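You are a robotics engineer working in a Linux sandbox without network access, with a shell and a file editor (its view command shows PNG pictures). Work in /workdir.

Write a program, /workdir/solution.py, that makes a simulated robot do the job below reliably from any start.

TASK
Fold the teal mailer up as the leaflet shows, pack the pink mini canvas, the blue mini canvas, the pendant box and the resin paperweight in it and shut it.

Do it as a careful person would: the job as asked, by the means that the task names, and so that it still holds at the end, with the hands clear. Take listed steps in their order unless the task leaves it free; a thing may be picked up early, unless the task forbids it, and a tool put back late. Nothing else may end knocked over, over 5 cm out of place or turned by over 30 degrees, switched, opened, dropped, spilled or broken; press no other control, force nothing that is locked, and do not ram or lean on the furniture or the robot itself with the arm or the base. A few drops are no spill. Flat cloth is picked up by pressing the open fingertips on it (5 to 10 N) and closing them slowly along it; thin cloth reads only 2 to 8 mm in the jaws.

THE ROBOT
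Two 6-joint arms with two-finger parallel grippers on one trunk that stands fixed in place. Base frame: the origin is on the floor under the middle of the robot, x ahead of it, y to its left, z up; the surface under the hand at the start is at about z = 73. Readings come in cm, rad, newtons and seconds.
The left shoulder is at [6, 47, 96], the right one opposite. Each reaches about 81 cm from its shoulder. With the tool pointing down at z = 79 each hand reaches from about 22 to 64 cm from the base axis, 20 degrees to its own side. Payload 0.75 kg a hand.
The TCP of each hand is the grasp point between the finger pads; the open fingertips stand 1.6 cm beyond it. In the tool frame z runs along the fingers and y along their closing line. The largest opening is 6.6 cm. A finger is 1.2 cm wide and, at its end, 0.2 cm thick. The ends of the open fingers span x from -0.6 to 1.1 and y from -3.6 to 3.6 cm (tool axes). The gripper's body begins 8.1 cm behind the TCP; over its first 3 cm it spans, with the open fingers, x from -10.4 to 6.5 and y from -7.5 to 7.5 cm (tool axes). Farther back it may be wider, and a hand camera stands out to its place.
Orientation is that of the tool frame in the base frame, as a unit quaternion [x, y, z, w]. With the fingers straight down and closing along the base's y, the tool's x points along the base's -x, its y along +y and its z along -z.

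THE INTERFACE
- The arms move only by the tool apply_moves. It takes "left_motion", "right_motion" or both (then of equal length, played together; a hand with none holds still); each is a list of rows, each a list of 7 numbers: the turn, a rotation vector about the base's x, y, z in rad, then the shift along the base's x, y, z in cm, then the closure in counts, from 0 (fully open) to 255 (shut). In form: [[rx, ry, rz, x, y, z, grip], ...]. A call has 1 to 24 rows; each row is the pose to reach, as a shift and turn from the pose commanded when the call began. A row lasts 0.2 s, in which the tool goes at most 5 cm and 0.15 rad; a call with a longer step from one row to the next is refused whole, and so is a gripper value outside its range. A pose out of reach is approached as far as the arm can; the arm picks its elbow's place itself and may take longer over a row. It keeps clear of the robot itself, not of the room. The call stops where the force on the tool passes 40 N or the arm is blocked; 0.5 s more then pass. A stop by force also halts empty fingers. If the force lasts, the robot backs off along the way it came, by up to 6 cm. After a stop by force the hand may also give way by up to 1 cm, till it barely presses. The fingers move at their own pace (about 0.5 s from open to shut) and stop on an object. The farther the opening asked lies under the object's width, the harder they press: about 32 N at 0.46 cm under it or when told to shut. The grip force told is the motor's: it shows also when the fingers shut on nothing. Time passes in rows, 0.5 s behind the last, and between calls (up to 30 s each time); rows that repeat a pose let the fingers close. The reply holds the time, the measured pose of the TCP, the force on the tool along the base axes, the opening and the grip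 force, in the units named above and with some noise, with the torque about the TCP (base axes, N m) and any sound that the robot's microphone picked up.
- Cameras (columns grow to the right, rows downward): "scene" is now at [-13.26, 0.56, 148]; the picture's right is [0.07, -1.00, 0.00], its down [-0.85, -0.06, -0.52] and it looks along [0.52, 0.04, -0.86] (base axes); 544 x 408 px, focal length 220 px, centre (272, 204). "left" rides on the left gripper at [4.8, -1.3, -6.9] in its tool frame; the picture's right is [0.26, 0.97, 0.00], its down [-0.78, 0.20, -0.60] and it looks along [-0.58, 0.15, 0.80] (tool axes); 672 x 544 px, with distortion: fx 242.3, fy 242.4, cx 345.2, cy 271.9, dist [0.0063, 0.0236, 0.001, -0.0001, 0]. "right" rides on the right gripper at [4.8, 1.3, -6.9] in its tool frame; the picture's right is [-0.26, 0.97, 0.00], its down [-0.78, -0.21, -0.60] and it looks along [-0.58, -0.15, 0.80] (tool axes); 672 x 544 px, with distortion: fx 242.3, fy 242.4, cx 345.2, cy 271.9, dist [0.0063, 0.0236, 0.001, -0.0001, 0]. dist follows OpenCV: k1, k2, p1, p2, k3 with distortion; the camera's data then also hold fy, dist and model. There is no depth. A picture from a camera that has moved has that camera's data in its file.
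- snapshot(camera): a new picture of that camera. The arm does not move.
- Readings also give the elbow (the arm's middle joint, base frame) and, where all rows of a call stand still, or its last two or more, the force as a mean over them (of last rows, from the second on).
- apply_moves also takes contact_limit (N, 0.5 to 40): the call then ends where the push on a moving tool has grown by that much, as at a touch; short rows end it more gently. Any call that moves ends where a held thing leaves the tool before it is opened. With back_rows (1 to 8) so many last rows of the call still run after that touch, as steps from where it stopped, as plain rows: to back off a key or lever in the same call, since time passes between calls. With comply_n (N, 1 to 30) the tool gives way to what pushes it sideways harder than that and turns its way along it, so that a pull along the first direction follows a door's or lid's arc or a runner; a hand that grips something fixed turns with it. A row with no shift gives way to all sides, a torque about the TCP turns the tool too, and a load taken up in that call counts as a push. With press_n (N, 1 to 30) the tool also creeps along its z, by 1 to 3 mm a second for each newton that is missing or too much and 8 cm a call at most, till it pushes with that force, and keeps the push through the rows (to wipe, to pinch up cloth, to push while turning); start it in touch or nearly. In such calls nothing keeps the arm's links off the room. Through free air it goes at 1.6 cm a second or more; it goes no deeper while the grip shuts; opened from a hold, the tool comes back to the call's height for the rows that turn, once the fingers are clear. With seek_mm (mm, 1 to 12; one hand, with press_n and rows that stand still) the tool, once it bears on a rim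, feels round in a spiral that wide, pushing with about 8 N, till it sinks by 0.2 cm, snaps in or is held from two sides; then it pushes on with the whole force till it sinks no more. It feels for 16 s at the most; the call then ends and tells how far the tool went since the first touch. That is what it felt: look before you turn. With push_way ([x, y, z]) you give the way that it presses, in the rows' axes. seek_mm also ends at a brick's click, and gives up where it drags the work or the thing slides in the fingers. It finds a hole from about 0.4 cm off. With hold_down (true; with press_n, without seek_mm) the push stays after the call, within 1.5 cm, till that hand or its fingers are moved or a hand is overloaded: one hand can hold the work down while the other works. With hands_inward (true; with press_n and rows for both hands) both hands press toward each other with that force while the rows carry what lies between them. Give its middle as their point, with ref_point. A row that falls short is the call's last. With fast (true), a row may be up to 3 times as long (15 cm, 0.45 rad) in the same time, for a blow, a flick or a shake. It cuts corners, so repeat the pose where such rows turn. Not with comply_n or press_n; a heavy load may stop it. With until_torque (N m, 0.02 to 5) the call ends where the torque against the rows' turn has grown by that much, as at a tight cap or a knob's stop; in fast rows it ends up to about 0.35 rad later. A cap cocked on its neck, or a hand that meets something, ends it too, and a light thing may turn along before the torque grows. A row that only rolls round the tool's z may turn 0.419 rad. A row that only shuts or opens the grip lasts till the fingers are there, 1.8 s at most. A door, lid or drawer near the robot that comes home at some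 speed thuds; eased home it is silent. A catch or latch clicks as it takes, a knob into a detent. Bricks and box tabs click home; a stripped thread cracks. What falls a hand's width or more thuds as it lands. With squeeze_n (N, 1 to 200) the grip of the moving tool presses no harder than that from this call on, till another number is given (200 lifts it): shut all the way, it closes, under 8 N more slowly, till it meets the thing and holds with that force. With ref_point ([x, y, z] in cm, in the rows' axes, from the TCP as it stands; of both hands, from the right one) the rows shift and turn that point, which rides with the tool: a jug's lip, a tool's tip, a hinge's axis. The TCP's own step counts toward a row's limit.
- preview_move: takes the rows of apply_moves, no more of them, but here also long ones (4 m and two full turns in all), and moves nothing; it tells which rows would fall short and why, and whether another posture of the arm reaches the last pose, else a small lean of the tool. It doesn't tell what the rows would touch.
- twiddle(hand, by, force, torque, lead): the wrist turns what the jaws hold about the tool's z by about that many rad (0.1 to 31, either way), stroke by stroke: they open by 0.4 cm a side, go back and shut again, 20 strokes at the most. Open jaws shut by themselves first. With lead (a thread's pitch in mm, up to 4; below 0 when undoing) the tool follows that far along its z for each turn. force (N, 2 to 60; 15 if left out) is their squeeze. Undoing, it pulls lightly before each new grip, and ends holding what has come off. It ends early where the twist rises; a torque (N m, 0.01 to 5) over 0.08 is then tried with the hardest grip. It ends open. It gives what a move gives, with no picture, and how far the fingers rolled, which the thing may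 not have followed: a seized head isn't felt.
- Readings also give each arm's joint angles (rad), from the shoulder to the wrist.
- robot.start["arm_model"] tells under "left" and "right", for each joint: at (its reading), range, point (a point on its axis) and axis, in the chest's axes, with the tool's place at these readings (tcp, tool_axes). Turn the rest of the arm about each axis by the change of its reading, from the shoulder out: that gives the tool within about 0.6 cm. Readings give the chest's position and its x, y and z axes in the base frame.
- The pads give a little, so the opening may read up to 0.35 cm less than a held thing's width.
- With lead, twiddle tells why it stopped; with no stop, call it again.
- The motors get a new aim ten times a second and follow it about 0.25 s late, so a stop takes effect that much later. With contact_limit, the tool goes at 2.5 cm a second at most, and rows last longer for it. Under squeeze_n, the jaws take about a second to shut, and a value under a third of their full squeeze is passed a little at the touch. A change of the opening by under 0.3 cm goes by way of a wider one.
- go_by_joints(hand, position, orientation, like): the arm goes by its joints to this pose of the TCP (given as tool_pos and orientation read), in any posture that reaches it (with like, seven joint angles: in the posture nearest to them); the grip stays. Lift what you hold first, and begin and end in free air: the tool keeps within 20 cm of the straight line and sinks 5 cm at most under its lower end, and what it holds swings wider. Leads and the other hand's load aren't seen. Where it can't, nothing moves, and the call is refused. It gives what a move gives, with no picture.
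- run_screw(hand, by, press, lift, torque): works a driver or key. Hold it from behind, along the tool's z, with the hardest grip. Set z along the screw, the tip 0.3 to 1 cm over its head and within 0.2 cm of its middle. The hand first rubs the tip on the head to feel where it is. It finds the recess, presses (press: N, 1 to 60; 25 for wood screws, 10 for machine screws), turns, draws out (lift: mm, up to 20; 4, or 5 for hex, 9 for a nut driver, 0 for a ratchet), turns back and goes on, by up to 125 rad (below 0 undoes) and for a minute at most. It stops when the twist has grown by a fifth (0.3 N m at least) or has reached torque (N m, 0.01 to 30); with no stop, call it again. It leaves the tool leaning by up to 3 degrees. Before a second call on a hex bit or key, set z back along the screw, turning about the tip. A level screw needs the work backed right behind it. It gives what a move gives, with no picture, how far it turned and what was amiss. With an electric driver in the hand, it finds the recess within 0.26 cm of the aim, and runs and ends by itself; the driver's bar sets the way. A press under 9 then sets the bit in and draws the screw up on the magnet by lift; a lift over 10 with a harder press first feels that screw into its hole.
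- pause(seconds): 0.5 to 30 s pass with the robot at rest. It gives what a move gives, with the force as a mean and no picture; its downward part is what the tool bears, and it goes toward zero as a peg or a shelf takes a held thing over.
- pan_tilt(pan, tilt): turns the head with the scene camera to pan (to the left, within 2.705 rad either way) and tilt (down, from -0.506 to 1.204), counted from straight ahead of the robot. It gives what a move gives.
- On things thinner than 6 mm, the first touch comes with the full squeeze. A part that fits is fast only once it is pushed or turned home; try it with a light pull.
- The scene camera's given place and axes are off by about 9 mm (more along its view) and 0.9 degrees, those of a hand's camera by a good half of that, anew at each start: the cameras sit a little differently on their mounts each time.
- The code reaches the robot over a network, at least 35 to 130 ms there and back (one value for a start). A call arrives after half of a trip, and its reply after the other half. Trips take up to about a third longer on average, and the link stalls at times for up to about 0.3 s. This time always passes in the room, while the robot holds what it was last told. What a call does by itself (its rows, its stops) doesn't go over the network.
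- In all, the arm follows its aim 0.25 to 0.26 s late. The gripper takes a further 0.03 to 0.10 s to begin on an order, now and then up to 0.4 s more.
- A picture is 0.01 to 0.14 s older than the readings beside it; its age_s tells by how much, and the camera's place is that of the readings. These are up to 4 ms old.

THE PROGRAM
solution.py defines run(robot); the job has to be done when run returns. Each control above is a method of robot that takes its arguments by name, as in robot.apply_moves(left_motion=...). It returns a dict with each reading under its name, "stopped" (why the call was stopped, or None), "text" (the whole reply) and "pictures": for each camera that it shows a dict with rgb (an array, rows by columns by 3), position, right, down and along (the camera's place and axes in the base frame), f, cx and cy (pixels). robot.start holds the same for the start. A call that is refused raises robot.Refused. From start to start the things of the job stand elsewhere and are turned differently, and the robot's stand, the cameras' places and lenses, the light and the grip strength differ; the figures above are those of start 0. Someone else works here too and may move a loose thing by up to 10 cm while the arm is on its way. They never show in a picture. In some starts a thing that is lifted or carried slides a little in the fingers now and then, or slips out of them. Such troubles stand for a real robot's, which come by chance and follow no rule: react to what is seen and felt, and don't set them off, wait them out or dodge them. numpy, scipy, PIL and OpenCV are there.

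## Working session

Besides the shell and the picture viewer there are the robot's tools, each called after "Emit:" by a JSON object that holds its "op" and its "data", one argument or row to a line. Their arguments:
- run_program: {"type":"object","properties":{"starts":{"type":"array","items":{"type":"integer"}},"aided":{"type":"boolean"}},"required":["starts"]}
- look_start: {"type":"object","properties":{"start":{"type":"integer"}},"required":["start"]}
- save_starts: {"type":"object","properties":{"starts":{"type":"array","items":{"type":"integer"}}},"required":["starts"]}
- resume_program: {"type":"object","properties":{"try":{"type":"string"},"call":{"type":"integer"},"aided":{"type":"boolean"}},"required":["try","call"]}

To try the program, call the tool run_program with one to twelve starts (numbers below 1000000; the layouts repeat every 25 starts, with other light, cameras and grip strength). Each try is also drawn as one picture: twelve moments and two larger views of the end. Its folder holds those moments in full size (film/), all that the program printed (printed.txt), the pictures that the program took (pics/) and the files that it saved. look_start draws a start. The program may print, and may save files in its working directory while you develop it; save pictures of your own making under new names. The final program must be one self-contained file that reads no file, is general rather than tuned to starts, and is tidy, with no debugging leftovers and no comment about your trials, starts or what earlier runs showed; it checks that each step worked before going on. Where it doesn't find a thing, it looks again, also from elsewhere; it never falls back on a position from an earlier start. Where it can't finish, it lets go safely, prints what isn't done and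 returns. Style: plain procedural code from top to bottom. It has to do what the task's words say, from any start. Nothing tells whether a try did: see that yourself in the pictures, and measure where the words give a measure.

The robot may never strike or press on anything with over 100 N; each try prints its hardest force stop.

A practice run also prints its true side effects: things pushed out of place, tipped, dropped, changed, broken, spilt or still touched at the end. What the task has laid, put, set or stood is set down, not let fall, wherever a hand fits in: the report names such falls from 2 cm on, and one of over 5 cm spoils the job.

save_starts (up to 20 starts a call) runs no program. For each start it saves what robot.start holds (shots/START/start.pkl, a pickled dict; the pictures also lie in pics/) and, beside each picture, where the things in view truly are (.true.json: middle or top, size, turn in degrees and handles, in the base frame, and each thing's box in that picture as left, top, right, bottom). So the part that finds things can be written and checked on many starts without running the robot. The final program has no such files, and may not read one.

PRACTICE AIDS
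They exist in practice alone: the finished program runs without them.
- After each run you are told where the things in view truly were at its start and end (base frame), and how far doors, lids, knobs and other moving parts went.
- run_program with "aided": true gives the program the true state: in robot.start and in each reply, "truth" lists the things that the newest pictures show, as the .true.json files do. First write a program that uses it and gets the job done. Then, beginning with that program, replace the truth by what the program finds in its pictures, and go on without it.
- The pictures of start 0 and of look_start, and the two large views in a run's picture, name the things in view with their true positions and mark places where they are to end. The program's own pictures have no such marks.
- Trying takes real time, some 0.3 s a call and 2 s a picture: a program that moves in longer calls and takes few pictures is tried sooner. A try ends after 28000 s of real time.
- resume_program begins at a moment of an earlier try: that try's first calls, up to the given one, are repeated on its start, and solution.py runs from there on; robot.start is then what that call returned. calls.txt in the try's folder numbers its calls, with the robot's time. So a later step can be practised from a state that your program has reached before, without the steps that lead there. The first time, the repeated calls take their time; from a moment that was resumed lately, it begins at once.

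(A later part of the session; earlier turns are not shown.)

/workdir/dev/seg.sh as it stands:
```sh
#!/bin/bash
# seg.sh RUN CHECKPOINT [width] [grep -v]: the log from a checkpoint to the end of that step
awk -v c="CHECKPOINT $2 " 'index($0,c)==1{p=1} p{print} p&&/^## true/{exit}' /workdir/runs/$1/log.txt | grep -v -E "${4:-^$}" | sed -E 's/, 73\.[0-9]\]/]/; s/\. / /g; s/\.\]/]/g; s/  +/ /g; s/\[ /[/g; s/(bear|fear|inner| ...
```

View /workdir/dev/m.png

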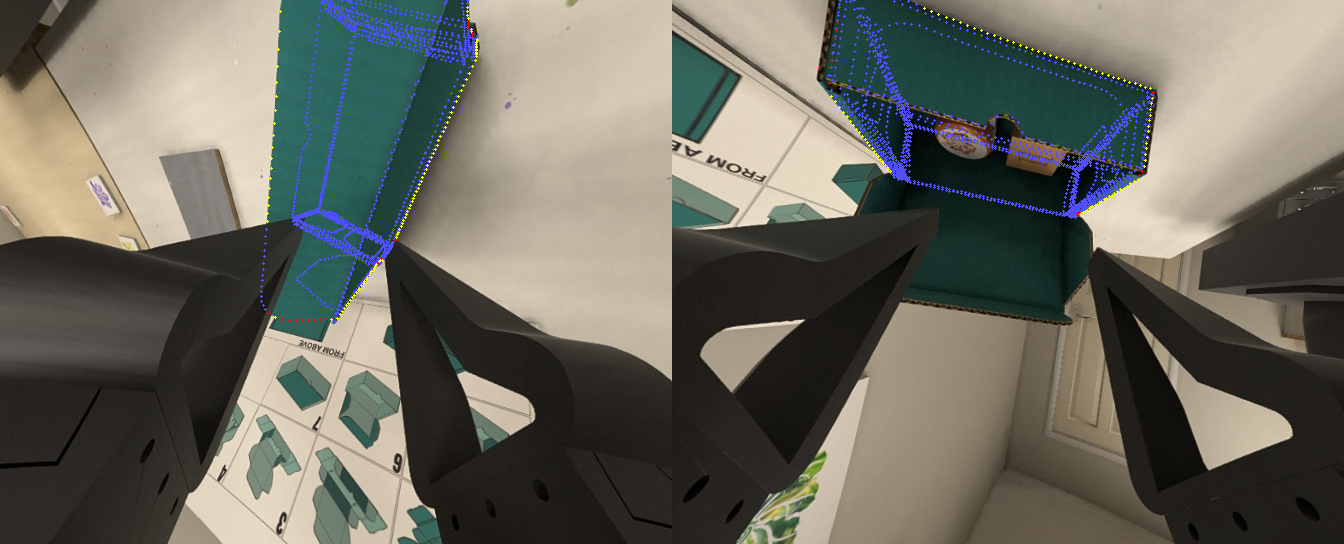

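```bash
cd /workdir/runs; ../dev/seg.sh 084_start11 crease_sides0 200; ../dev/seg.sh 084_start0 crease_sides0 200 | tail -22
```

```text
CHECKPOINT crease_sides0 221 t 456.4
> 221 station 39 41.5 86 9
< 221 station -> True t456 wall695 M[42.15 42.01] 95 
> 221 take_flap_front 1
> 221 come_to 81
 222 t460 travel<come_to l [-2.3 -8.1 8.2] e0.5 F[-18 3 1] w4.50 | [42.6, 41.7] y97 t0 back76 bearL78 bearR82 fearL77 fearR73 front74
223 look31 l ok 77/107 err [0.08 0.62] -1.4 tw[0.4 0 0.5] sh[-0 -0 -0.2] 0.1s
< 223 come_to -> True t460 wall699 M[42.68 42.32] 96 
 224 t461 take_flap<crease_sides l [-2.5 -6.6 3.1] e0.2 F[4 0 5] w4.50 | [42.6, 41.7] y97 t0 back76 bearL78 bearR82 fearL77 fearR73 front74
 225 t462 pinch<take_flap l [-2.4 -6.7 2.9] e0.1 F[-16 1 5] w0.17 | [42.7, 41.9] y97 t0 back76 bearL78 bearR82 fearL77 fearR73 front75
< 225 take_flap_front -> True t462 wall703 M[42.68 42.32] 96 
 226 t464 slide<crease_sides l [-3.7 -2.4 3.1] e0.3 F[14 -3 -6] w0.17 | [39.1, 41.2] y88 t0 back75 bearL78 bearR82 fearL77 fearR73 front80
 227 t469 crease_sides<go_on l [7.9 -6.6 12.5] e0.4 F[-15 -7 4] w0.17 | [40.3, 47.1, 83.1] y91 t69 back75 bearL78 bearR81 fearL77 fearR81 front78 outerR62 topR4
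 229 t494 crease_sides<go_on l [-2.2 -6.4 3.1] e0.2 F[-12 2 4] w0.17 | [39.1, 41.4] y88 t0 back75 bearL78 bearR81 fearL77 fearR74 front80 outerR33
 230 t500 crease_sides<go_on l [-9.6 -6.7 8.4] e0.6 F[-12 12 8] w0.17 | [38.9, 36.1, 82.2] y85 t67 back75 bearL82 bearR81 fearL84 fearR74 front80 outerL67 outerR33
 232 t525 crease_sides<go_on l [-2.4 -6.6 3.2] e0.3 F[7 -3 4] w0.19 | [39.2, 41.3] y87 t0 back75 bearL78 bearR81 fearL76 fearR74 front80 outerL36 outerR33
 233 t527 slide<crease_sides l [-15 -9.5 3.1] e0.5 F[-15 9 7] w0.17 | [41.1, 28.2] y91 t0 back75 bearL78 bearR81 fearL76 fearR74 front80 outerL36 outerR33
 234 t529 bend<leave_front l [-2.3 -5.9 3.2] e0.2 F[14 -8 -3] w0.21 | [41.2, 28.3] y92 t0 back75 bearL78 bearR81 fearL87 fearR72 front92 outerL32
 235 t530 bend<leave_flap l [-2.2 -6 3.1] e0.3 F[-14 5 4] w0.17 | [41.1, 28.4] y91 t0 back75 bearL78 bearR81 fearL80 fearR73 front87 outerL32
 236 t532 unpinch<leave_flap l [-2.2 -6 3.1] e0.3 F[-5 2 -1] w4.48 | [41.1, 28.4] y91 t0 back75 bearL78 bearR81 fearL79 fearR73 front86 outerL32
 237 t533 leave_flap<leave_front l [-2.3 -6.5 8.7] e0.5 F[-1 1 -9] w4.48 | [41.1, 28.4] y91 t0 back75 bearL78 fearL79 fearR73 front86 outerL32
238 look32 l ok 63/89 err [0.09 0.16] -1.2 front87(86) outerR12 outerL34(32) tw[0.7 -0.2 0 ] sh[0 -0 0] 0.3s
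## 238 crease_sides -> False t533 wall801 M[41.19 28.56] 90 back79 bearL74 bearR82 fearL78 fearR74 front87 lid-2 outerL34 outerR12
## true back75 bearL78 bearR81 fearL79 fearR73 front86 outerL32 outerR33 topR4
< 264 station -> True t519 wall800 M[42.52 41.63] 99 
> 264 take_flap_front 1
> 264 come_to 81
 265 t524 travel<come_to l [-2.3 -7.5 8.3] e0.4 F[-17 3 2] w4.51 | [43.4, 41.3] y104 t0 back75 bearL74 bearR78 fearL77 fearR70 front77
266 look41 l ok 71/99 err [0.14 0.72] -4.0 tw[-1.2 -0.6 0.8] sh[-0.1 -0 -0 ] 0.1s
< 266 come_to -> True t524 wall805 M[43.54 42.02] 100 
 267 t525 take_flap<crease_sides l [-2.4 -6.5 3 ] e0.1 F[4 0 4] w4.51 | [43.4, 41.3] y104 t0 back75 bearL74 bearR78 fearL77 fearR70 front77
 268 t526 pinch<take_flap l [-2.4 -6.3 3 ] e0.2 F[-16 2 3] w0.18 | [43.4, 41.3] y104 t0 back75 bearL74 bearR78 fearL77 fearR70 front77
< 268 take_flap_front -> True t526 wall809 M[43.54 42.02] 100 
 269 t528 slide<crease_sides l [-3.5 -1.2 3.2] e0.3 F[15 -3 -7] w0.18 | [38.9, 40.9] y90 t1 back74 bearL74 bearR78 fearL77 fearR70 front78
 270 t533 crease_sides<go_on l [7.8 -6.6 12.7] e0.5 F[-14 -8 5] w0.18 | [40.5, 47.1, 83.1] y94 t68 back74 bearL74 bearR78 fearL77 fearR80 front76 outerR60
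 272 t558 crease_sides<go_on l [-2.2 -6.3 3.1] e0.3 F[-12 3 5] w0.18 | [38.7, 41.1] y90 t1 back74 bearL74 bearR79 fearL77 fearR74 front79 outerR33
 273 t564 crease_sides<go_on l [-9.7 -6.8 8.9] e1.0 F[-12 11 12] w0.18 | [38.5, 35.7, 82.0] y89 t64 back74 bearL80 bearR79 fearL84 fearR74 front82 outerL64 outerR33
 275 t590 crease_sides<go_on l [-2.4 -6.3 3 ] e0.1 F[10 -4 -2] w0.18 | [38.8, 40.9] y91 t0 back73 bearL76 bearR79 fearL77 fearR74 front80 outerL35 outerR32
 276 t591 slide<crease_sides l [-15.1 -9.3 2.9] e0.3 F[-15 8 5] w0.18 | [40.7, 27.7] y93 t0 back73 bearL76 bearR79 fearL77 fearR74 front79 outerL35 outerR32
 277 t593 bend<leave_front l [-2.3 -5.9 3.4] e0.4 F[13 -7 -2] w0.21 | [40.7, 28.0] y94 t2 back74 bearL76 bearR79 fearL78 fearR73 front88 outerL22 outerR14
 278 t594 bend<leave_flap l [-2.2 -6 3 ] e0.2 F[-14 8 3] w0.18 | [40.6, 28.1] y94 t0 back74 bearL76 bearR79 fearL78 fearR74 front86 outerL27 outerR24
 279 t595 unpinch<leave_flap l [-2.2 -6 3 ] e0.3 F[-9 5 3] w4.46 | [40.6, 28.1] y94 t0 back74 bearL76 bearR79 fearL78 fearR74 front85 outerL27 outerR25
 280 t596 leave_flap<leave_front l [-2.4 -6.4 9.1] e0.1 F[-2 -0 -8] w4.46 | [40.6, 28.1] y94 t0 back74 bearL76 fearL78 fearR74 front85 outerL27
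281 look42 l ok 64/90 err [0.19 0.43] -3.7 front85(85) outerR12 outerL28(27) tw[1 -0.6 0.1] sh[0 -0 0.1] 0.3s
## 281 crease_sides -> False t596 wall910 M[40.79 28.53] 90 back78 bearL74 bearR80 fearL74 fearR72 front85 outerL28 outerR12
## true back74 bearL76 bearR79 fearL78 fearR74 front85 outerL27 outerR25
```

```bash
cd /workdir/runs; ../dev/seg.sh 084_start16 fold_wing_L0 200 | tail -16; grep -n -m3 "wingR=[2-9][0-9]" 084_start18/log.txt | cut -c1-250
```

```text
< 367 come_to -> True t815 wall1297 M[42.61 25 ] -88 
 368 t817 crease_flap<fold_wing l [-11.4 7.1 12.2] e0.6 F[7 2 1] w4.48 | [43.2, 25.7] y-87 t0 bearL90 bearR90 fearR90 front87 innerR99 outerR90 topL82 topR80 wingR85
 369 t818 settle<pinch l [-11.3 7.3 13.3] e0.6 F[-2 -0 -7] w4.48 | [43.2, 25.7] y-87 t0 bearR90 fearR90 front87 innerR99 outerR90 topL82 topR80 wingR85
 370 t819 settle<pinch l [-11.5 7.4 12.9] e0.3 F[-8 -1 4] w4.48 | [43.2, 25.7] y-87 t0 bearL90 bearR90 fearR90 front87 innerR99 outerR90 topL82 topR80 wingR85
 371 t820 pinch<crease_flap l [-11.5 7.2 12.7] e0.1 F[-12 -0 4] w0.19 | [43.3, 25.7] y-87 t0 bearL90 bearR90 fearR90 front87 innerR99 outerR90 topL82 topR80 wingR85
 373 t829 crease_flap<fold_wing l [-6.8 5.9 13.3] e0.8 F[-11 12 8] w0.19 | [43.0, 24.6] y-82 t1 bearR90 fearR90 front87 innerR99 lid-3 outerR90 topR80 tuck-4 wingL140 wingR85
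 375 t858 crease_flap<fold_wing l [-8.8 4.6 13.4] e0.4 F[9 -8 -8] w0.19 | [42.9, 24.4] y-81 t0 bearR90 fearR90 front87 innerR99 lid-4 outerR90 topL82 topR80 wingL81 wingR85
 376 t859 unpinch<crease_flap l [-8.9 4.5 13.2] e0.5 F[7 -5 -9] w4.00 | [42.9, 24.4] y-81 t0 bearR90 fearR90 front87 innerR99 outerR90 topL82 topR80 wingL81 wingR85
 377 t860 crease_flap<fold_wing l [-9 -1 17.6] e0.5 F[11 -6 -4] w4.00 | [42.9, 24.4] y-81 t0 back84 bearR90 fearR90 front87 innerR99 outerR90 topL82 topR80 wingL81 wingR85
< 377 crease_flap_wingL -> True t860 wall1377 M[42.61 25 ] -88 
 378 t861 unpin<fold_wing r [7.8 -1.8 8.4] e0.2 F[10 18 -10] w0.00 | [42.6, 24.1] y-81 t0 bearR90 fearR90 front87 innerR99 outerR90 topL82 topR80 wingL81 wingR85
 379 t863 unpin<fold_wing r [20.3 -8.7 15.4] e1.1 F[1 1 -8] w0.00 | [42.6, 24.1] y-81 t0 bearL90 fearL90 fearR90 innerL97 outerL90 topL82 topR80 wingL81
 380 t868 travel<park r [69 -15.1 29.9] e1.6 F[11 3 3] w0.00 | [42.6, 24.1] y-81 t0 back84 bearL90 fearL90 front87 innerL97 outerL90 topL82 wingL81
381 look54 l ok 53/73 err [-0.5 -0.02] -3.9 wingL100(81) lid-2(-1) tw[2.1 2.4 -0 ] sh[0 0 -0.2] 0.3s
## 381 fold_wing_L -> True t868 wall1389 M[42.1 24.08] -85 back83 bearL90 bearR90 fearL90 fearR90 front87 innerL98 innerR98 lid-2 outerL90 outerR90 topL82 topR82 wingL100 wingR86
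## true back84 bearL90 bearR90 fearL90 fearR90 front87 innerL97 innerR99 outerL90 outerR90 topL82 topR80 wingL81 wingR85
221:  180 t339 work_ear<fold_back l [8.2 6.  3.8] e0.6 F[13. -2. -7.] w0.20 | [48.8, 41.9, 74.5] y68 t7 back=70 bearR=132 front=82 wingR=63
222:  182 t354 work_ear<fold_back l [9.9 4.3 3.5] e0.6 F[-23.  -2.   4.] w0.19 | [49.0, 43.2, 73.4] y73 t2 back=82 bearR=80 front=82 wingR=63
223:  183 t355 unpinch<work_ear l [9.9 4.3 3.4] e0.5 F[-9. -2.  4.] w5.47 | [49.0, 43.2, 73.1] y73 t0 back=82 bearR=78 front=82 wingR=63
```

```bash
cd /workdir/runs; for s in 16 14; do ../dev/seg.sh 084_start$s close_side_R0 190 "settle|travel|come_to|station" | sed -E 's/(bear|fear|outer|wing|top|inner)L-?[0-9]+ ?//g; s/<close_side//; s/<go_on//'; done
```

```text
CHECKPOINT close_side_R0 238 t 535.3
240 look35 l ok 146/166 err [-0.4 0.01] -0.3 outerR18(19) back76(75) tw[0.4 0.6 -0.5] sh[0 0 0] 0.3s
> 240 hold_lid_L
244 look36 r ok 194/233 err [-0.4 0.01] -0.3 back76 lid-2 tw[-3.5 -2.6 3.3] sh[0.5 -0.5 -0 ] 0.2s
 245 t549 hold_lid r [-9.1 9.2 12.4] e0.2 F[-6 -14 4] w6.59 | [41.0, 28.1] y91 t0 
 247 t551 pinch<hold_lid r [-8.9 9.1 12.2] e0.2 F[5 11 0] w0.19 | [41.1, 28.1] y92 t0 
< 247 hold_lid_L -> True t551 wall862 M[40.6 28.11] 91 
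 248 t552 lean_lid r [-8.7 7.3 12.2] e0.4 F[-10 -15 7] w0.19 | [41.3, 28.5] y92 t1 
249 look37 l ok 147/168 err [-0.53 -0.29] -1.3 outerR18 back83 lid0(0) tw[1.1 0 0.4] sh[-0 -0 -0.7] 0.2s
 250 t554 roll_side l [22.9 3.1 1.2] e0.2 F[-2 -1 6] w0.00 | [41.3, 28.5] y92 t1 outerR19
 251 t557 roll_side l [14.7 4.3 8.8] e0.1 F[-0 1 -9] w0.00 | [41.1, 28.5] y93 t0 bearR84 fearR82 innerR6 outerR62 topR6 
 252 t559 roll_side l [7.9 4.5 7 ] e0.1 F[-1 2 8] w0.00 | [41.6, 28.1] y91 t0 back83 bearR98 fearR95 innerR12 outerR91 topR39
 253 t561 roll_side l [8.4 4.6 6.5] e0.2 F[3 0 4] w5.21 | [41.6, 28.1] y91 t0 back83 bearR97 fearR94 innerR11 outerR91 topR50
 254 t566 roll_side l [7.9 4.3 4.8] e1.1 F[6 -4 31] w4.48 | [41.6, 28.1] y91 t0 back83 bearR89 fearR89 innerR38 outerR86 topR76
 STOP 255 stopped in row 3 (left hand): the force on the tool passed its limit at 50 N (the readings are from after the stop); the commanded
 255 t567 roll_side l [7.8 4.4 4.7] e3.7 F[-2 -0 -1] w5.21 | [41.5, 28.2] y91 t0 back83 bearR89 fearR88 innerR39 outerR85 topR76
 256 t569 roll_side l [9.4 4.7 1.1] e0.1 F[4 -3 8] w3.05 | [41.5, 28.2] y91 t0 back83 bearR89 fearR89 innerR86 outerR89 topR82
 257 t571 roll_side l [9.5 4.8 1.1] e0.2 F[4 -3 9] w0.81 | [41.4, 28.2] y91 t0 back83 bearR90 fearR90 innerR111 outerR90 topR69
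 258 t572 lean_lid r [-8.8 6.1 12.1] e0.7 F[-13 -17 8] w0.19 | [41.5, 28.3] y92 t0 back86 bearR90 fearR90 innerR111 lid6 outerR90 topR69
 259 t573 press_home l [9.5 4.9 1.1] e0.2 F[-3 0 7] w0.89 | [41.6, 28.4] y92 t0 back86 bearR90 fearR90 innerR110 lid6 outerR90 topR70
 260 t576 lower<press_home l [9.6 4.5 1.6] e0.2 F[-16 1 9] w0.92 | [42.1, 28.4] y92 t1 back85 bearR90 fearR90 innerR105 lid6 outerR90 topR75
 261 t578 press_home l [9.6 4.4 1.5] e0.2 F[-12 2 8] w0.84 | [42.1, 28.4] y92 t1 back85 bearR90 fearR90 innerR105 lid6 outerR90 topR75
 262 t580 press_home l [9.6 4.5 1.5] e0.1 F[-8 1 7] w2.16 | [42.1, 28.3] y92 t0 back86 bearR90 fearR90 innerR104 lid6 outerR90 topR75
 263 t581 lower<press_home l [9.6 4.5 1.3] e0.3 F[-12 1 14] w2.16 | [42.1, 28.2] y92 t0 back86 bearR90 fearR90 innerR99 lid6 outerR90 topR80
 HEARD 264 ['heard: click, click']
 264 t582 lower<press_home l [9.8 4.6 2.6] e0.3 F[14 -3 -8] w2.16 | [42.0, 28.3] y93 t0 back86 bearR90 fearR90 innerR99 lid6 outerR90 topR80
 265 t584 unpinch l [9.8 4.6 2.7] e0.3 F[12 -2 -8] w2.94 | [42.0, 28.3] y93 t0 back86 bearR90 fearR90 innerR99 lid6 outerR90 topR80
 266 t585 unpinch<leave_lid r [-9 5.5 11.9] e0.1 F[-3 -2 4] w6.59 | [42.0, 28.3] y93 t0 back86 bearR90 fearR90 innerR99 outerR90 topR80
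 267 t587 leave_lid r [-21.4 4.9 22.6] e0.5 F[10 13 -5] w6.59 | [42.0, 28.3] y93 t0 back86 bearR90 fearR90 front84 innerR99 outerR90 topR80
 268 t589 close_side l [9.5 4.5 9.3] e0.3 F[-1 0 -8] w2.94 | [42.0, 28.3] y93 t0 back86 bearR90 fearR90 front84 innerR99 outerR90 topR80
269 look38 l ok 81/95 err [-0.41 0.02] -1.3 lid3(0) tw[-0.9 2.9 -0.1] sh[-0 -0 0.1] 0.2s
## 269 close_side_R -> True t589 wall930 M[41.59 28.32] 92 back85 bearR90 fearR90 front87 innerR98 lid3 outerR90 topR82
## true back86 bearR90 fearR90 front84 innerR99 outerR90 topR80
CHECKPOINT close_side_R0 222 t 504.1
224 look30 l ok 143/162 err [-1.01 0 ] -2.0 back75(74) outerR23(24) tw[1.5 0.5 -0.9] sh[0.1 0 0.1] 0.2s
> 224 hold_lid_L
228 look31 r ok 162/240 err [-1.01 0.01] -2.0 back76 lid-6 tw[-5 -2.4 1.8] sh[0.2 -0.6 -0 ] 1.2s
 229 t518 hold_lid r [-9.1 9.9 12 ] e0.4 F[-6 -14 5] w6.60 | [41.2, 28.0] y95 t0 back74 
 231 t521 pinch<hold_lid r [-8.7 9.4 12.2] e0.3 F[6 9 -0] w0.23 | [41.9, 28.1] y95 t0 back74 
< 231 hold_lid_L -> True t521 wall781 M[40.19 28.01] 93 
 232 t522 lean_lid r [-8.6 7.6 12.3] e0.6 F[-10 -14 9] w0.23 | [42.0, 28.4] y95 t1 
233 look32 l ok 147/174 err [-1.42 -0.31] -2.4 back82 lid-3(0) outerR23 tw[1.9 0.7 0.3] sh[-0 -0 -0.5] 0.2s
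 234 t523 roll_side l [22.8 3.1 1.4] e0.3 F[3 2 4] w0.00 | [42.0, 28.5] y95 t1 bearR82 outerR24
 235 t525 roll_side l [14.8 4.3 8.5] e0.4 F[-2 1 -9] w0.00 | [41.8, 28.4] y97 t0 bearR83 fearR81 innerR5 outerR63 topR6 
 236 t527 roll_side l [8.2 4.4 6.9] e0.4 F[-9 4 7] w0.00 | [41.8, 28.4] y97 t0 back81 bearR107 fearR101 innerR12 outerR93 topR37 
 237 t529 roll_side l [8.5 4.5 6.2] e0.4 F[4 0 6] w5.21 | [41.9, 28.4] y97 t0 back81 bearR104 fearR99 innerR12 outerR92 topR51 
 238 t534 roll_side l [8.5 4.5 3.4] e0.5 F[4 -2 7] w4.29 | [41.9, 28.4] y97 t0 back81 bearR89 fearR89 innerR81 outerR88 topR56 
 239 t536 roll_side l [8.6 4.6 1.6] e0.3 F[3 -2 13] w3.10 | [41.8, 28.4] y97 t0 back81 bearR89 fearR90 innerR103 outerR89 topR50 
 STOP 240 stopped in row 2 (left hand): the held thing left the tool; the commanded pose is now the measured one
 240 t536 roll_side l [8.7 4.7 1.4] e0.9 F[-6 -0 1] w3.20 | [41.8, 28.6] y97 t0 back81 bearR89 fearR89 innerR106 outerR89 topR47 
 241 t538 roll_side l [9.3 4.5 1.4] e0.6 F[-3 6 1] w1.68 | [41.9, 28.4] y97 t0 back81 bearR90 fearR90 innerR117 outerR90 topR52 
 242 t540 lean_lid r [-9.1 6.1 12.1] e0.3 F[-11 -17 8] w0.20 | [42.1, 28.2] y98 t0 back82 bearR90 fearR90 innerR122 lid9 outerR90 topR57 
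 243 t541 press_home l [9.2 4.5 1.4] e0.6 F[-5 5 0] w1.09 | [42.1, 28.2] y98 t0 back82 bearR90 fearR90 innerR120 lid8 outerR90 topR57 
 244 t544 lower<press_home l [9.4 4.5 1.8] e0.4 F[-14 0 8] w0.99 | [42.3, 28.3] y98 t1 back82 bearR90 fearR90 innerR120 lid5 outerR90 topR59 
 245 t546 press_home l [9.5 4.5 1.8] e0.4 F[-11 0 8] w0.86 | [42.4, 28.3] y98 t1 back82 bearR90 fearR90 innerR120 lid5 outerR90 topR59 
 246 t547 press_home l [9.5 4.6 1.9] e0.5 F[-14 2 10] w2.28 | [42.4, 28.3] y98 t0 back82 bearR90 fearR90 innerR112 lid6 outerR90 topR58 
 247 t548 lower<press_home l [9.4 4.5 1.7] e0.7 F[-17 2 20] w2.28 | [42.4, 28.3] y98 t0 back82 bearR90 fearR90 innerR107 lid5 outerR90 topR64 
 248 t550 lower<press_home l [9.5 4.6 2.8] e0.1 F[14 -5 -7] w2.31 | [42.3, 28.4] y98 t0 back83 bearR89 fearR89 innerR112 lid6 outerR89 topR54 
 249 t552 close_side l [9.5 4.6 2 ] e0.2 F[12 -4 -6] w2.28 | [42.3, 28.4] y98 t0 back83 bearR90 fearR90 innerR116 lid6 outerR90 topR54 
 250 t553 close_side l [9.5 4.6 2 ] e0.2 F[12 -4 -0] w0.82 | [42.3, 28.4] y98 t1 back83 bearR90 fearR90 innerR121 lid6 outerR90 topR58 
 251 t554 press_home l [9.5 4.6 2 ] e0.2 F[5 -3 -0] w0.89 | [42.3, 28.4] y98 t1 back83 bearR90 fearR90 innerR120 lid6 outerR90 topR60 
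 252 t558 lower<press_home l [9.5 4.6 1.8] e0.4 F[-18 1 17] w0.92 | [42.3, 28.3] y97 t0 back83 bearR90 fearR90 innerR116 lid5 outerR90 topR63 
 253 t559 press_home l [9.5 4.6 1.8] e0.4 F[-11 0 15] w0.86 | [42.3, 28.3] y97 t0 back83 bearR90 fearR90 innerR116 lid5 outerR90 topR64 
 254 t561 press_home l [9.5 4.6 1.8] e0.4 F[-11 -0 13] w2.28 | [42.3, 28.3] y97 t0 back83 bearR90 fearR90 innerR106 lid5 outerR90 topR65 
 255 t562 lower<press_home l [9.4 4.4 1.5] e0.6 F[-13 1 20] w2.28 | [42.4, 28.3] y97 t0 back83 bearR90 fearR90 innerR101 lid5 outerR90 topR69 
 256 t564 lower<press_home l [9.5 4.6 2.6] e0.2 F[14 -5 -8] w2.31 | [42.2, 28.4] y98 t0 back83 bearR89 fearR89 innerR111 lid5 outerR89 topR57 
 257 t565 close_side l [9.5 4.6 2 ] e0.2 F[12 -4 -5] w2.28 | [42.2, 28.4] y98 t0 back84 bearR90 fearR90 innerR114 lid5 outerR90 topR57 
 258 t567 close_side l [9.5 4.6 2 ] e0.2 F[6 -2 0] w0.82 | [42.2, 28.4] y98 t1 back84 bearR90 fearR90 innerR120 lid6 outerR90 topR59 
 259 t568 press_home l [9.5 4.6 2 ] e0.2 F[5 -2 0] w0.89 | [42.2, 28.4] y98 t1 back84 bearR90 fearR90 innerR120 lid6 outerR90 topR60 
 260 t571 lower<press_home l [9.5 4.6 1.9] e0.5 F[-14 1 14] w0.92 | [42.3, 28.3] y97 t0 back84 bearR90 fearR90 innerR118 lid5 outerR90 topR61 
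 261 t573 press_home l [9.5 4.6 1.9] e0.5 F[-13 1 16] w0.86 | [42.3, 28.3] y97 t0 back84 bearR90 fearR90 innerR118 lid5 outerR90 topR61 
 262 t574 press_home l [9.5 4.6 1.8] e0.4 F[-13 2 12] w2.15 | [42.3, 28.3] y97 t0 back84 bearR90 fearR90 innerR105 lid5 outerR90 topR67 
 263 t575 lower<press_home l [9.5 4.5 1.5] e0.5 F[-8 0 17] w2.15 | [42.4, 28.3] y97 t0 back83 bearR90 fearR90 innerR99 lid5 outerR90 topR72 
 264 t577 lower<press_home l [9.5 4.5 2.8] e0.1 F[14 -5 -8] w2.18 | [42.3, 28.3] y97 t0 back84 bearR89 fearR89 innerR110 lid5 outerR89 topR58 
 265 t578 close_side l [9.5 4.5 2 ] e0.2 F[13 -4 -6] w2.18 | [42.3, 28.3] y97 t0 back84 bearR90 fearR90 innerR112 lid5 outerR90 topR59 
 266 t580 close_side l [9.5 4.5 2 ] e0.2 F[2 -2 1] w0.82 | [42.3, 28.4] y97 t1 back84 bearR90 fearR90 innerR119 lid5 outerR90 topR61 
 267 t582 unpinch l [9.5 4.5 2 ] e0.3 F[10 -3 -5] w3.04 | [42.2, 28.4] y97 t1 back84 bearR89 fearR89 innerR108 lid5 outerR89 topR57 
 268 t583 unpinch<leave_lid r [-9.1 6 11.8] e0.2 F[-2 -1 3] w6.57 | [42.1, 29.3] y97 t0 back83 bearR89 fearR89 innerR101 outerR88 topR53
 269 t585 leave_lid r [-21.7 6.1 22.3] e0.4 F[4 7 -7] w6.57 | [42.1, 29.3] y97 t0 back83 bearR89 fearR89 front83 innerR100 outerR88 topR53
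 270 t586 close_side l [9.6 4.4 9 ] e0.4 F[-2 -0 -8] w3.04 | [41.8, 30.7, 76.6] y96 t20 back83 bearR89 fearR89 front83 innerR96 outerR87 topR47
271 look33 l ok 32/39 err [-1.76 -4.43] -1.8 outerR79(87) topR-2(47) innerR-2(96) back94(83) tw[-0.2 -0.3 -0 ] sh[0 0 0] 0.3s
## 271 close_side_R -> False t586 wall906 M[40.04 26.27] 94 back94 bearR90 fearR90 front85 innerR-2 lid-3 outerR79 topR-2
## true back83 bearR89 fearR89 front83 innerR96 outerR87 topR47
```

```bash
cd /workdir/runs; for s in 3 2 22; do ../dev/seg.sh 084_start$s close_side_R0 190 "settle|travel|come_to|station|take_flap|slide|bend|leave_|hold_lid" | sed -E 's/(bear|fear|outer|wing|top|inner)L-?[0-9]+ ?//g; s/<close_side//; s/<go_on//' | grep -v "^ [0-9]* t[0-9]* unpinch" ; done
```

```text
CHECKPOINT close_side_R0 202 t 486.4
205 look29 l ok 72/134 err [2.29 -0.08] 4.8 back78(76) outerR24(24) tw[-1.3 2.4 -1.1] sh[-0 -0 0] 1.2s
208 look30 r ok 168/256 err [2.27 -0.09] 4.8 back78 lid-2 tw[5.1 0.9 -1 ] sh[3.5 1.2 -0.4] 1.1s
 212 t506 lean_lid r [-8.8 7.1 12.9] e1.0 F[-6 -13 10] w0.21 | [41.6, 29.5] y83 t0 lid2 
213 look31 l ok 91/183 err [2.95 0.76] 7.0 back83 lid-2(2) outerR28 tw[0.9 1.6 -0.6] sh[-0 -0 -0.1] 1.1s
 214 t508 roll_side l [23 3.2 1.9] e0.3 F[-5 -2 5] w0.00 | [41.6, 29.5] y83 t0 bearR80 lid2 outerR24
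 215 t510 roll_side l [14.6 4.4 8.7] e0.2 F[-3 0 -9] w0.00 | [41.8, 29.4] y82 t0 bearR82 fearR82 innerR5 lid2 outerR59 topR6 
 216 t512 roll_side l [8.6 4.5 7.1] e0.8 F[2 8 10] w0.00 | [42.3, 28.8] y79 t0 back81 bearR114 fearR109 innerR2 lid2 outerR93 topR7 
 217 t514 roll_side l [9.5 4.2 6.3] e1.4 F[7 8 5] w5.04 | [43.0, 28.3] y77 t4 back79 bearR149 fearR136 innerR7 lid8 outerR98 topR31 
 STOP 218 stopped in row 17 (left hand): the force on the tool passed its limit at 40 N (the readings are from after the stop); the commande
 218 t518 roll_side l [7.9 4.6 6.6] e3.1 F[10 -2 6] w4.26 | [43.2, 28.2] y76 t0 back76 bearR138 fearR128 innerR11 lid6 outerR98 topR64 
 STOP 219 stopped in row 6 (left hand): the force on the tool passed its limit at 50 N (the readings are from after the stop); the commanded
 219 t520 roll_side l [7.8 4.6 6.5] e5.1 F[1 1 6] w4.21 | [43.2, 28.2] y76 t0 back76 bearR140 fearR131 innerR13 lid6 outerR99 topR64 
 STOP 220 stopped in row 6 (left hand): the force on the tool passed its limit at 49 N (the readings are from after the stop); the commanded
 220 t521 roll_side l [7.4 4.6 6.4] e5.8 F[0 1 6] w3.08 | [43.2, 28.2] y76 t0 back76 bearR137 fearR131 innerR12 lid6 outerR98 topR66 
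 221 t523 roll_side l [7.2 4.5 6.6] e0.3 F[-2 -0 4] w0.00 | [43.2, 28.2] y76 t0 back77 bearR90 fearR104 innerR10 lid5 outerR85 topR73 
 222 t524 lean_lid r [-9.3 6.2 13.1] e1.2 F[-10 -17 11] w0.23 | [43.1, 28.4] y75 t0 back85 bearR89 fearR105 innerR9 lid5 outerR86 topR72 
 STOP 226 stopped in row 3 (left hand): the force on the tool passed its limit at 45 N (the readings are from after the stop); the commanded
 226 t530 close_side l [8 4.3 6.8] e2.9 F[-14 4 5] w2.99 | [43.2, 28.2] y76 t0 back84 bearR90 fearR104 front72 innerR15 outerR90 topR62
227 look32 l FAIL 27/120 err [1.35 2.06] 14.0 outerR-2(90) topR0(62) innerR0(15) back85(84) tw[-1.4 2.4 -1.6] sh[0 0 -0.5] 2.1s
229 look33 l ok 89/191 err [-2 -0.87] 5.5 outerR82 topR1(40) innerR1(10) back89(84) tw[-1.4 2.5 -0.3] sh[0 0 -0.1] 2.3s
## 229 close_side_R -> False t536 wall816 M[40.9 26.63] 82 back89 bearR90 fearR90 front85 lid-2 outerR82
## true back84 bearR85 fearR104 front72 innerR10 outerR90 topR40
CHECKPOINT close_side_R0 262 t 573.9
264 look41 l ok 144/171 err [0.78 0.25] 1.9 outerR30(30) back77(76) tw[0.3 0.8 0.4] sh[-0.1 -0 -0.2] 0.3s
268 look42 r ok 214/251 err [0.78 0.24] 1.9 back77 lid-2 tw[3 0.5 -3.4] sh[0.7 0.7 -0.4] 0.2s
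 272 t590 lean_lid r [-8.6 7.3 13 ] e1.1 F[-8 -15 11] w0.18 | [41.1, 29.6] y87 t0 
273 look43 l ok 155/175 err [0.91 0.34] 1.5 outerR31 back83 lid-0(0) tw[0.1 0.4 0.3] sh[-0 -0 -0.2] 0.2s
 274 t592 roll_side l [22.7 3.4 2.4] e0.4 F[3 0 4] w0.00 | [41.1, 29.6] y87 t0 bearR81 outerR30
 275 t594 roll_side l [15 4 8.9] e0.5 F[-1 0 -8] w0.00 | [41.1, 29.6] y87 t0 bearR84 fearR79 innerR4 outerR60 topR4
 276 t596 roll_side l [8.5 4.3 7.3] e0.8 F[2 5 10] w0.00 | [41.1, 29.6] y87 t0 back83 bearR112 fearR98 innerR9 outerR93 topR28
 277 t598 roll_side l [8.7 4.3 6.6] e0.5 F[0 2 5] w5.18 | [41.2, 29.5] y86 t0 back83 bearR106 fearR100 innerR12 outerR92 topR49
 278 t603 roll_side l [8.2 4.3 4.4] e0.7 F[0 -4 16] w4.78 | [41.3, 29.5] y86 t0 back83 bearR90 fearR91 innerR98 outerR90 topR32
 279 t605 roll_side l [7.6 4 3.1] e1.9 F[-0 -8 31] w3.47 | [41.3, 29.5] y86 t0 back82 bearR89 fearR89 innerR108 outerR89 topR30
 280 t607 roll_side l [7.8 4 2.8] e2.6 F[4 -18 29] w3.23 | [41.3, 29.5] y86 t0 back82 bearR89 fearR89 innerR110 outerR90 topR32
 281 t609 roll_side l [8.1 4 2.4] e2.1 F[2 -16 24] w2.59 | [41.3, 29.6] y86 t0 back82 bearR90 fearR89 innerR115 outerR90 topR37
 282 t611 lean_lid r [-8.6 5.7 13.2] e1.4 F[-9 -10 9] w0.18 | [41.3, 29.7] y87 t0 back88 bearR90 fearR90 innerR120 lid4 outerR90 topR46
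 286 t617 close_side l [11.2 4.9 8.6] e1.8 F[-1 1 -8] w3.01 | [40.7, 34.2, 76.5] y87 t20 back86 bearR89 fearR89 front79 innerR105 outerR89 topR43
287 look44 l ok 25/42 err [1.28 -4.17] 1.5 outerR78(89) topR6(43) innerR-0(105) back85(86) tw[-0 0.1 -0 ] sh[0 -0 -0] 1.6s
## 287 close_side_R -> False t617 wall943 M[41.98 30.03] 88 back85 bearR90 fearR90 front76 outerR78 topR6
## true back86 bearR89 fearR89 front79 innerR105 outerR89 topR43
CHECKPOINT close_side_R0 209 t 485.7
211 look29 l ok 92/127 err [0.48 -0.49] 0.2 back74(77) outerR26(28) tw[-0.7 -0.9 0.8] sh[-0 0 -0.2] 0.1s
215 look30 r ok 182/258 err [0.47 -0.49] 0.1 back75 lid4 tw[0.8 -1.2 -2.8] sh[1.1 -0.3 0.9] 0.2s
 219 t502 lean_lid r [-8.6 6.9 12.9] e1.1 F[-8 -14 9] w0.18 | [40.3, 28.8] y88 t0 
220 look31 l ok 105/131 err [0.62 -0.31] 0.8 back87 lid2(1) outerR28 tw[-0.3 -1.1 0.3] sh[0 -0 -0.5] 0.1s
 221 t504 roll_side l [22.7 3.1 1.7] e0.4 F[-7 -3 6] w0.00 | [40.3, 28.8] y88 t0 outerR28
 222 t506 roll_side l [15 4.4 9 ] e0.5 F[-3 1 -10] w0.00 | [40.2, 28.9] y89 t0 bearR86 fearR83 innerR4 outerR62 topR5
 223 t508 roll_side l [8.3 4.7 7.3] e0.6 F[4 4 10] w0.00 | [40.5, 28.6] y86 t0 back88 bearR90 fearR91 innerR12 outerR90 topR49
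 224 t510 roll_side l [8.7 4.5 7.1] e0.8 F[-1 1 16] w5.12 | [40.5, 28.6] y87 t0 back88 bearR89 fearR88 innerR6 outerR81 topR69
 225 t514 roll_side l [8.5 4.5 3.7] e0.5 F[6 -2 7] w4.34 | [40.5, 28.6] y87 t0 back88 bearR89 fearR89 innerR50 outerR88 topR84
 226 t516 roll_side l [8.7 4.7 1.6] e0.4 F[5 -1 7] w3.07 | [40.5, 28.6] y87 t0 back88 bearR89 fearR90 innerR70 outerR89 topR86
 227 t518 roll_side l [9.5 4.8 1.2] e0.3 F[6 -8 6] w3.12 | [40.5, 28.7] y87 t0 back88 bearR89 fearR89 innerR77 outerR89 topR87
 228 t519 roll_side l [9.8 4.8 1.2] e0.3 F[2 -4 10] w0.83 | [40.5, 28.8] y87 t0 back87 bearR90 fearR90 innerR111 lid2 outerR90 topR70
 229 t521 lean_lid r [-8.6 5.2 12.9] e1.6 F[-13 -17 9] w0.21 | [40.8, 29.1] y89 t0 back88 bearR90 fearR90 innerR110 lid6 outerR90 topR70
 230 t522 press_home l [10 4.8 1.2] e0.5 F[5 -2 7] w0.91 | [40.8, 29.1] y89 t0 back88 bearR90 fearR90 innerR109 lid7 outerR90 topR71
 HEARD 231 ['heard: click, click']
 231 t525 lower<press_home l [9.8 4.6 1.8] e0.4 F[-15 1 9] w0.91 | [41.1, 29.0] y89 t1 back88 bearR90 fearR90 innerR100 lid7 outerR90 topR80 
 232 t526 press_home l [9.8 4.6 1.8] e0.5 F[-14 3 10] w0.86 | [41.1, 29.0] y89 t1 back88 bearR90 fearR90 innerR100 lid7 outerR90 topR80 
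 233 t529 press_home l [9.8 4.6 1.8] e0.5 F[2 1 3] w2.26 | [41.2, 29.0] y89 t1 back88 bearR90 fearR90 innerR99 lid8 outerR90 topR80 
 234 t530 lower<press_home l [9.7 4.5 1.7] e0.7 F[-9 1 17] w2.26 | [41.2, 28.9] y89 t1 back88 bearR90 fearR90 innerR99 lid7 outerR90 topR80 
 235 t532 lower<press_home l [10 4.9 2.9] e0.5 F[16 -2 -8] w2.26 | [41.2, 28.9] y89 t0 back88 bearR90 fearR90 innerR99 lid8 outerR90 topR80 
 239 t537 close_side l [9.6 4.6 9.3] e0.2 F[-3 1 -9] w2.96 | [41.4, 29.0] y90 t0 back88 bearR90 fearR90 front84 innerR99 outerR90 topR80
240 look32 l ok 63/70 err [0.34 0.1 ] 0.7 lid4(0) tw[-1.6 -1.5 -0.4] sh[-0 -0 -0.2] 0.2s
## 240 close_side_R -> True t537 wall843 M[41.74 29.1 ] 91 back85 bearR90 fearR90 front87 innerR98 lid4 outerR90 topR82
## true back88 bearR90 fearR90 front84 innerR99 outerR90 topR80
```

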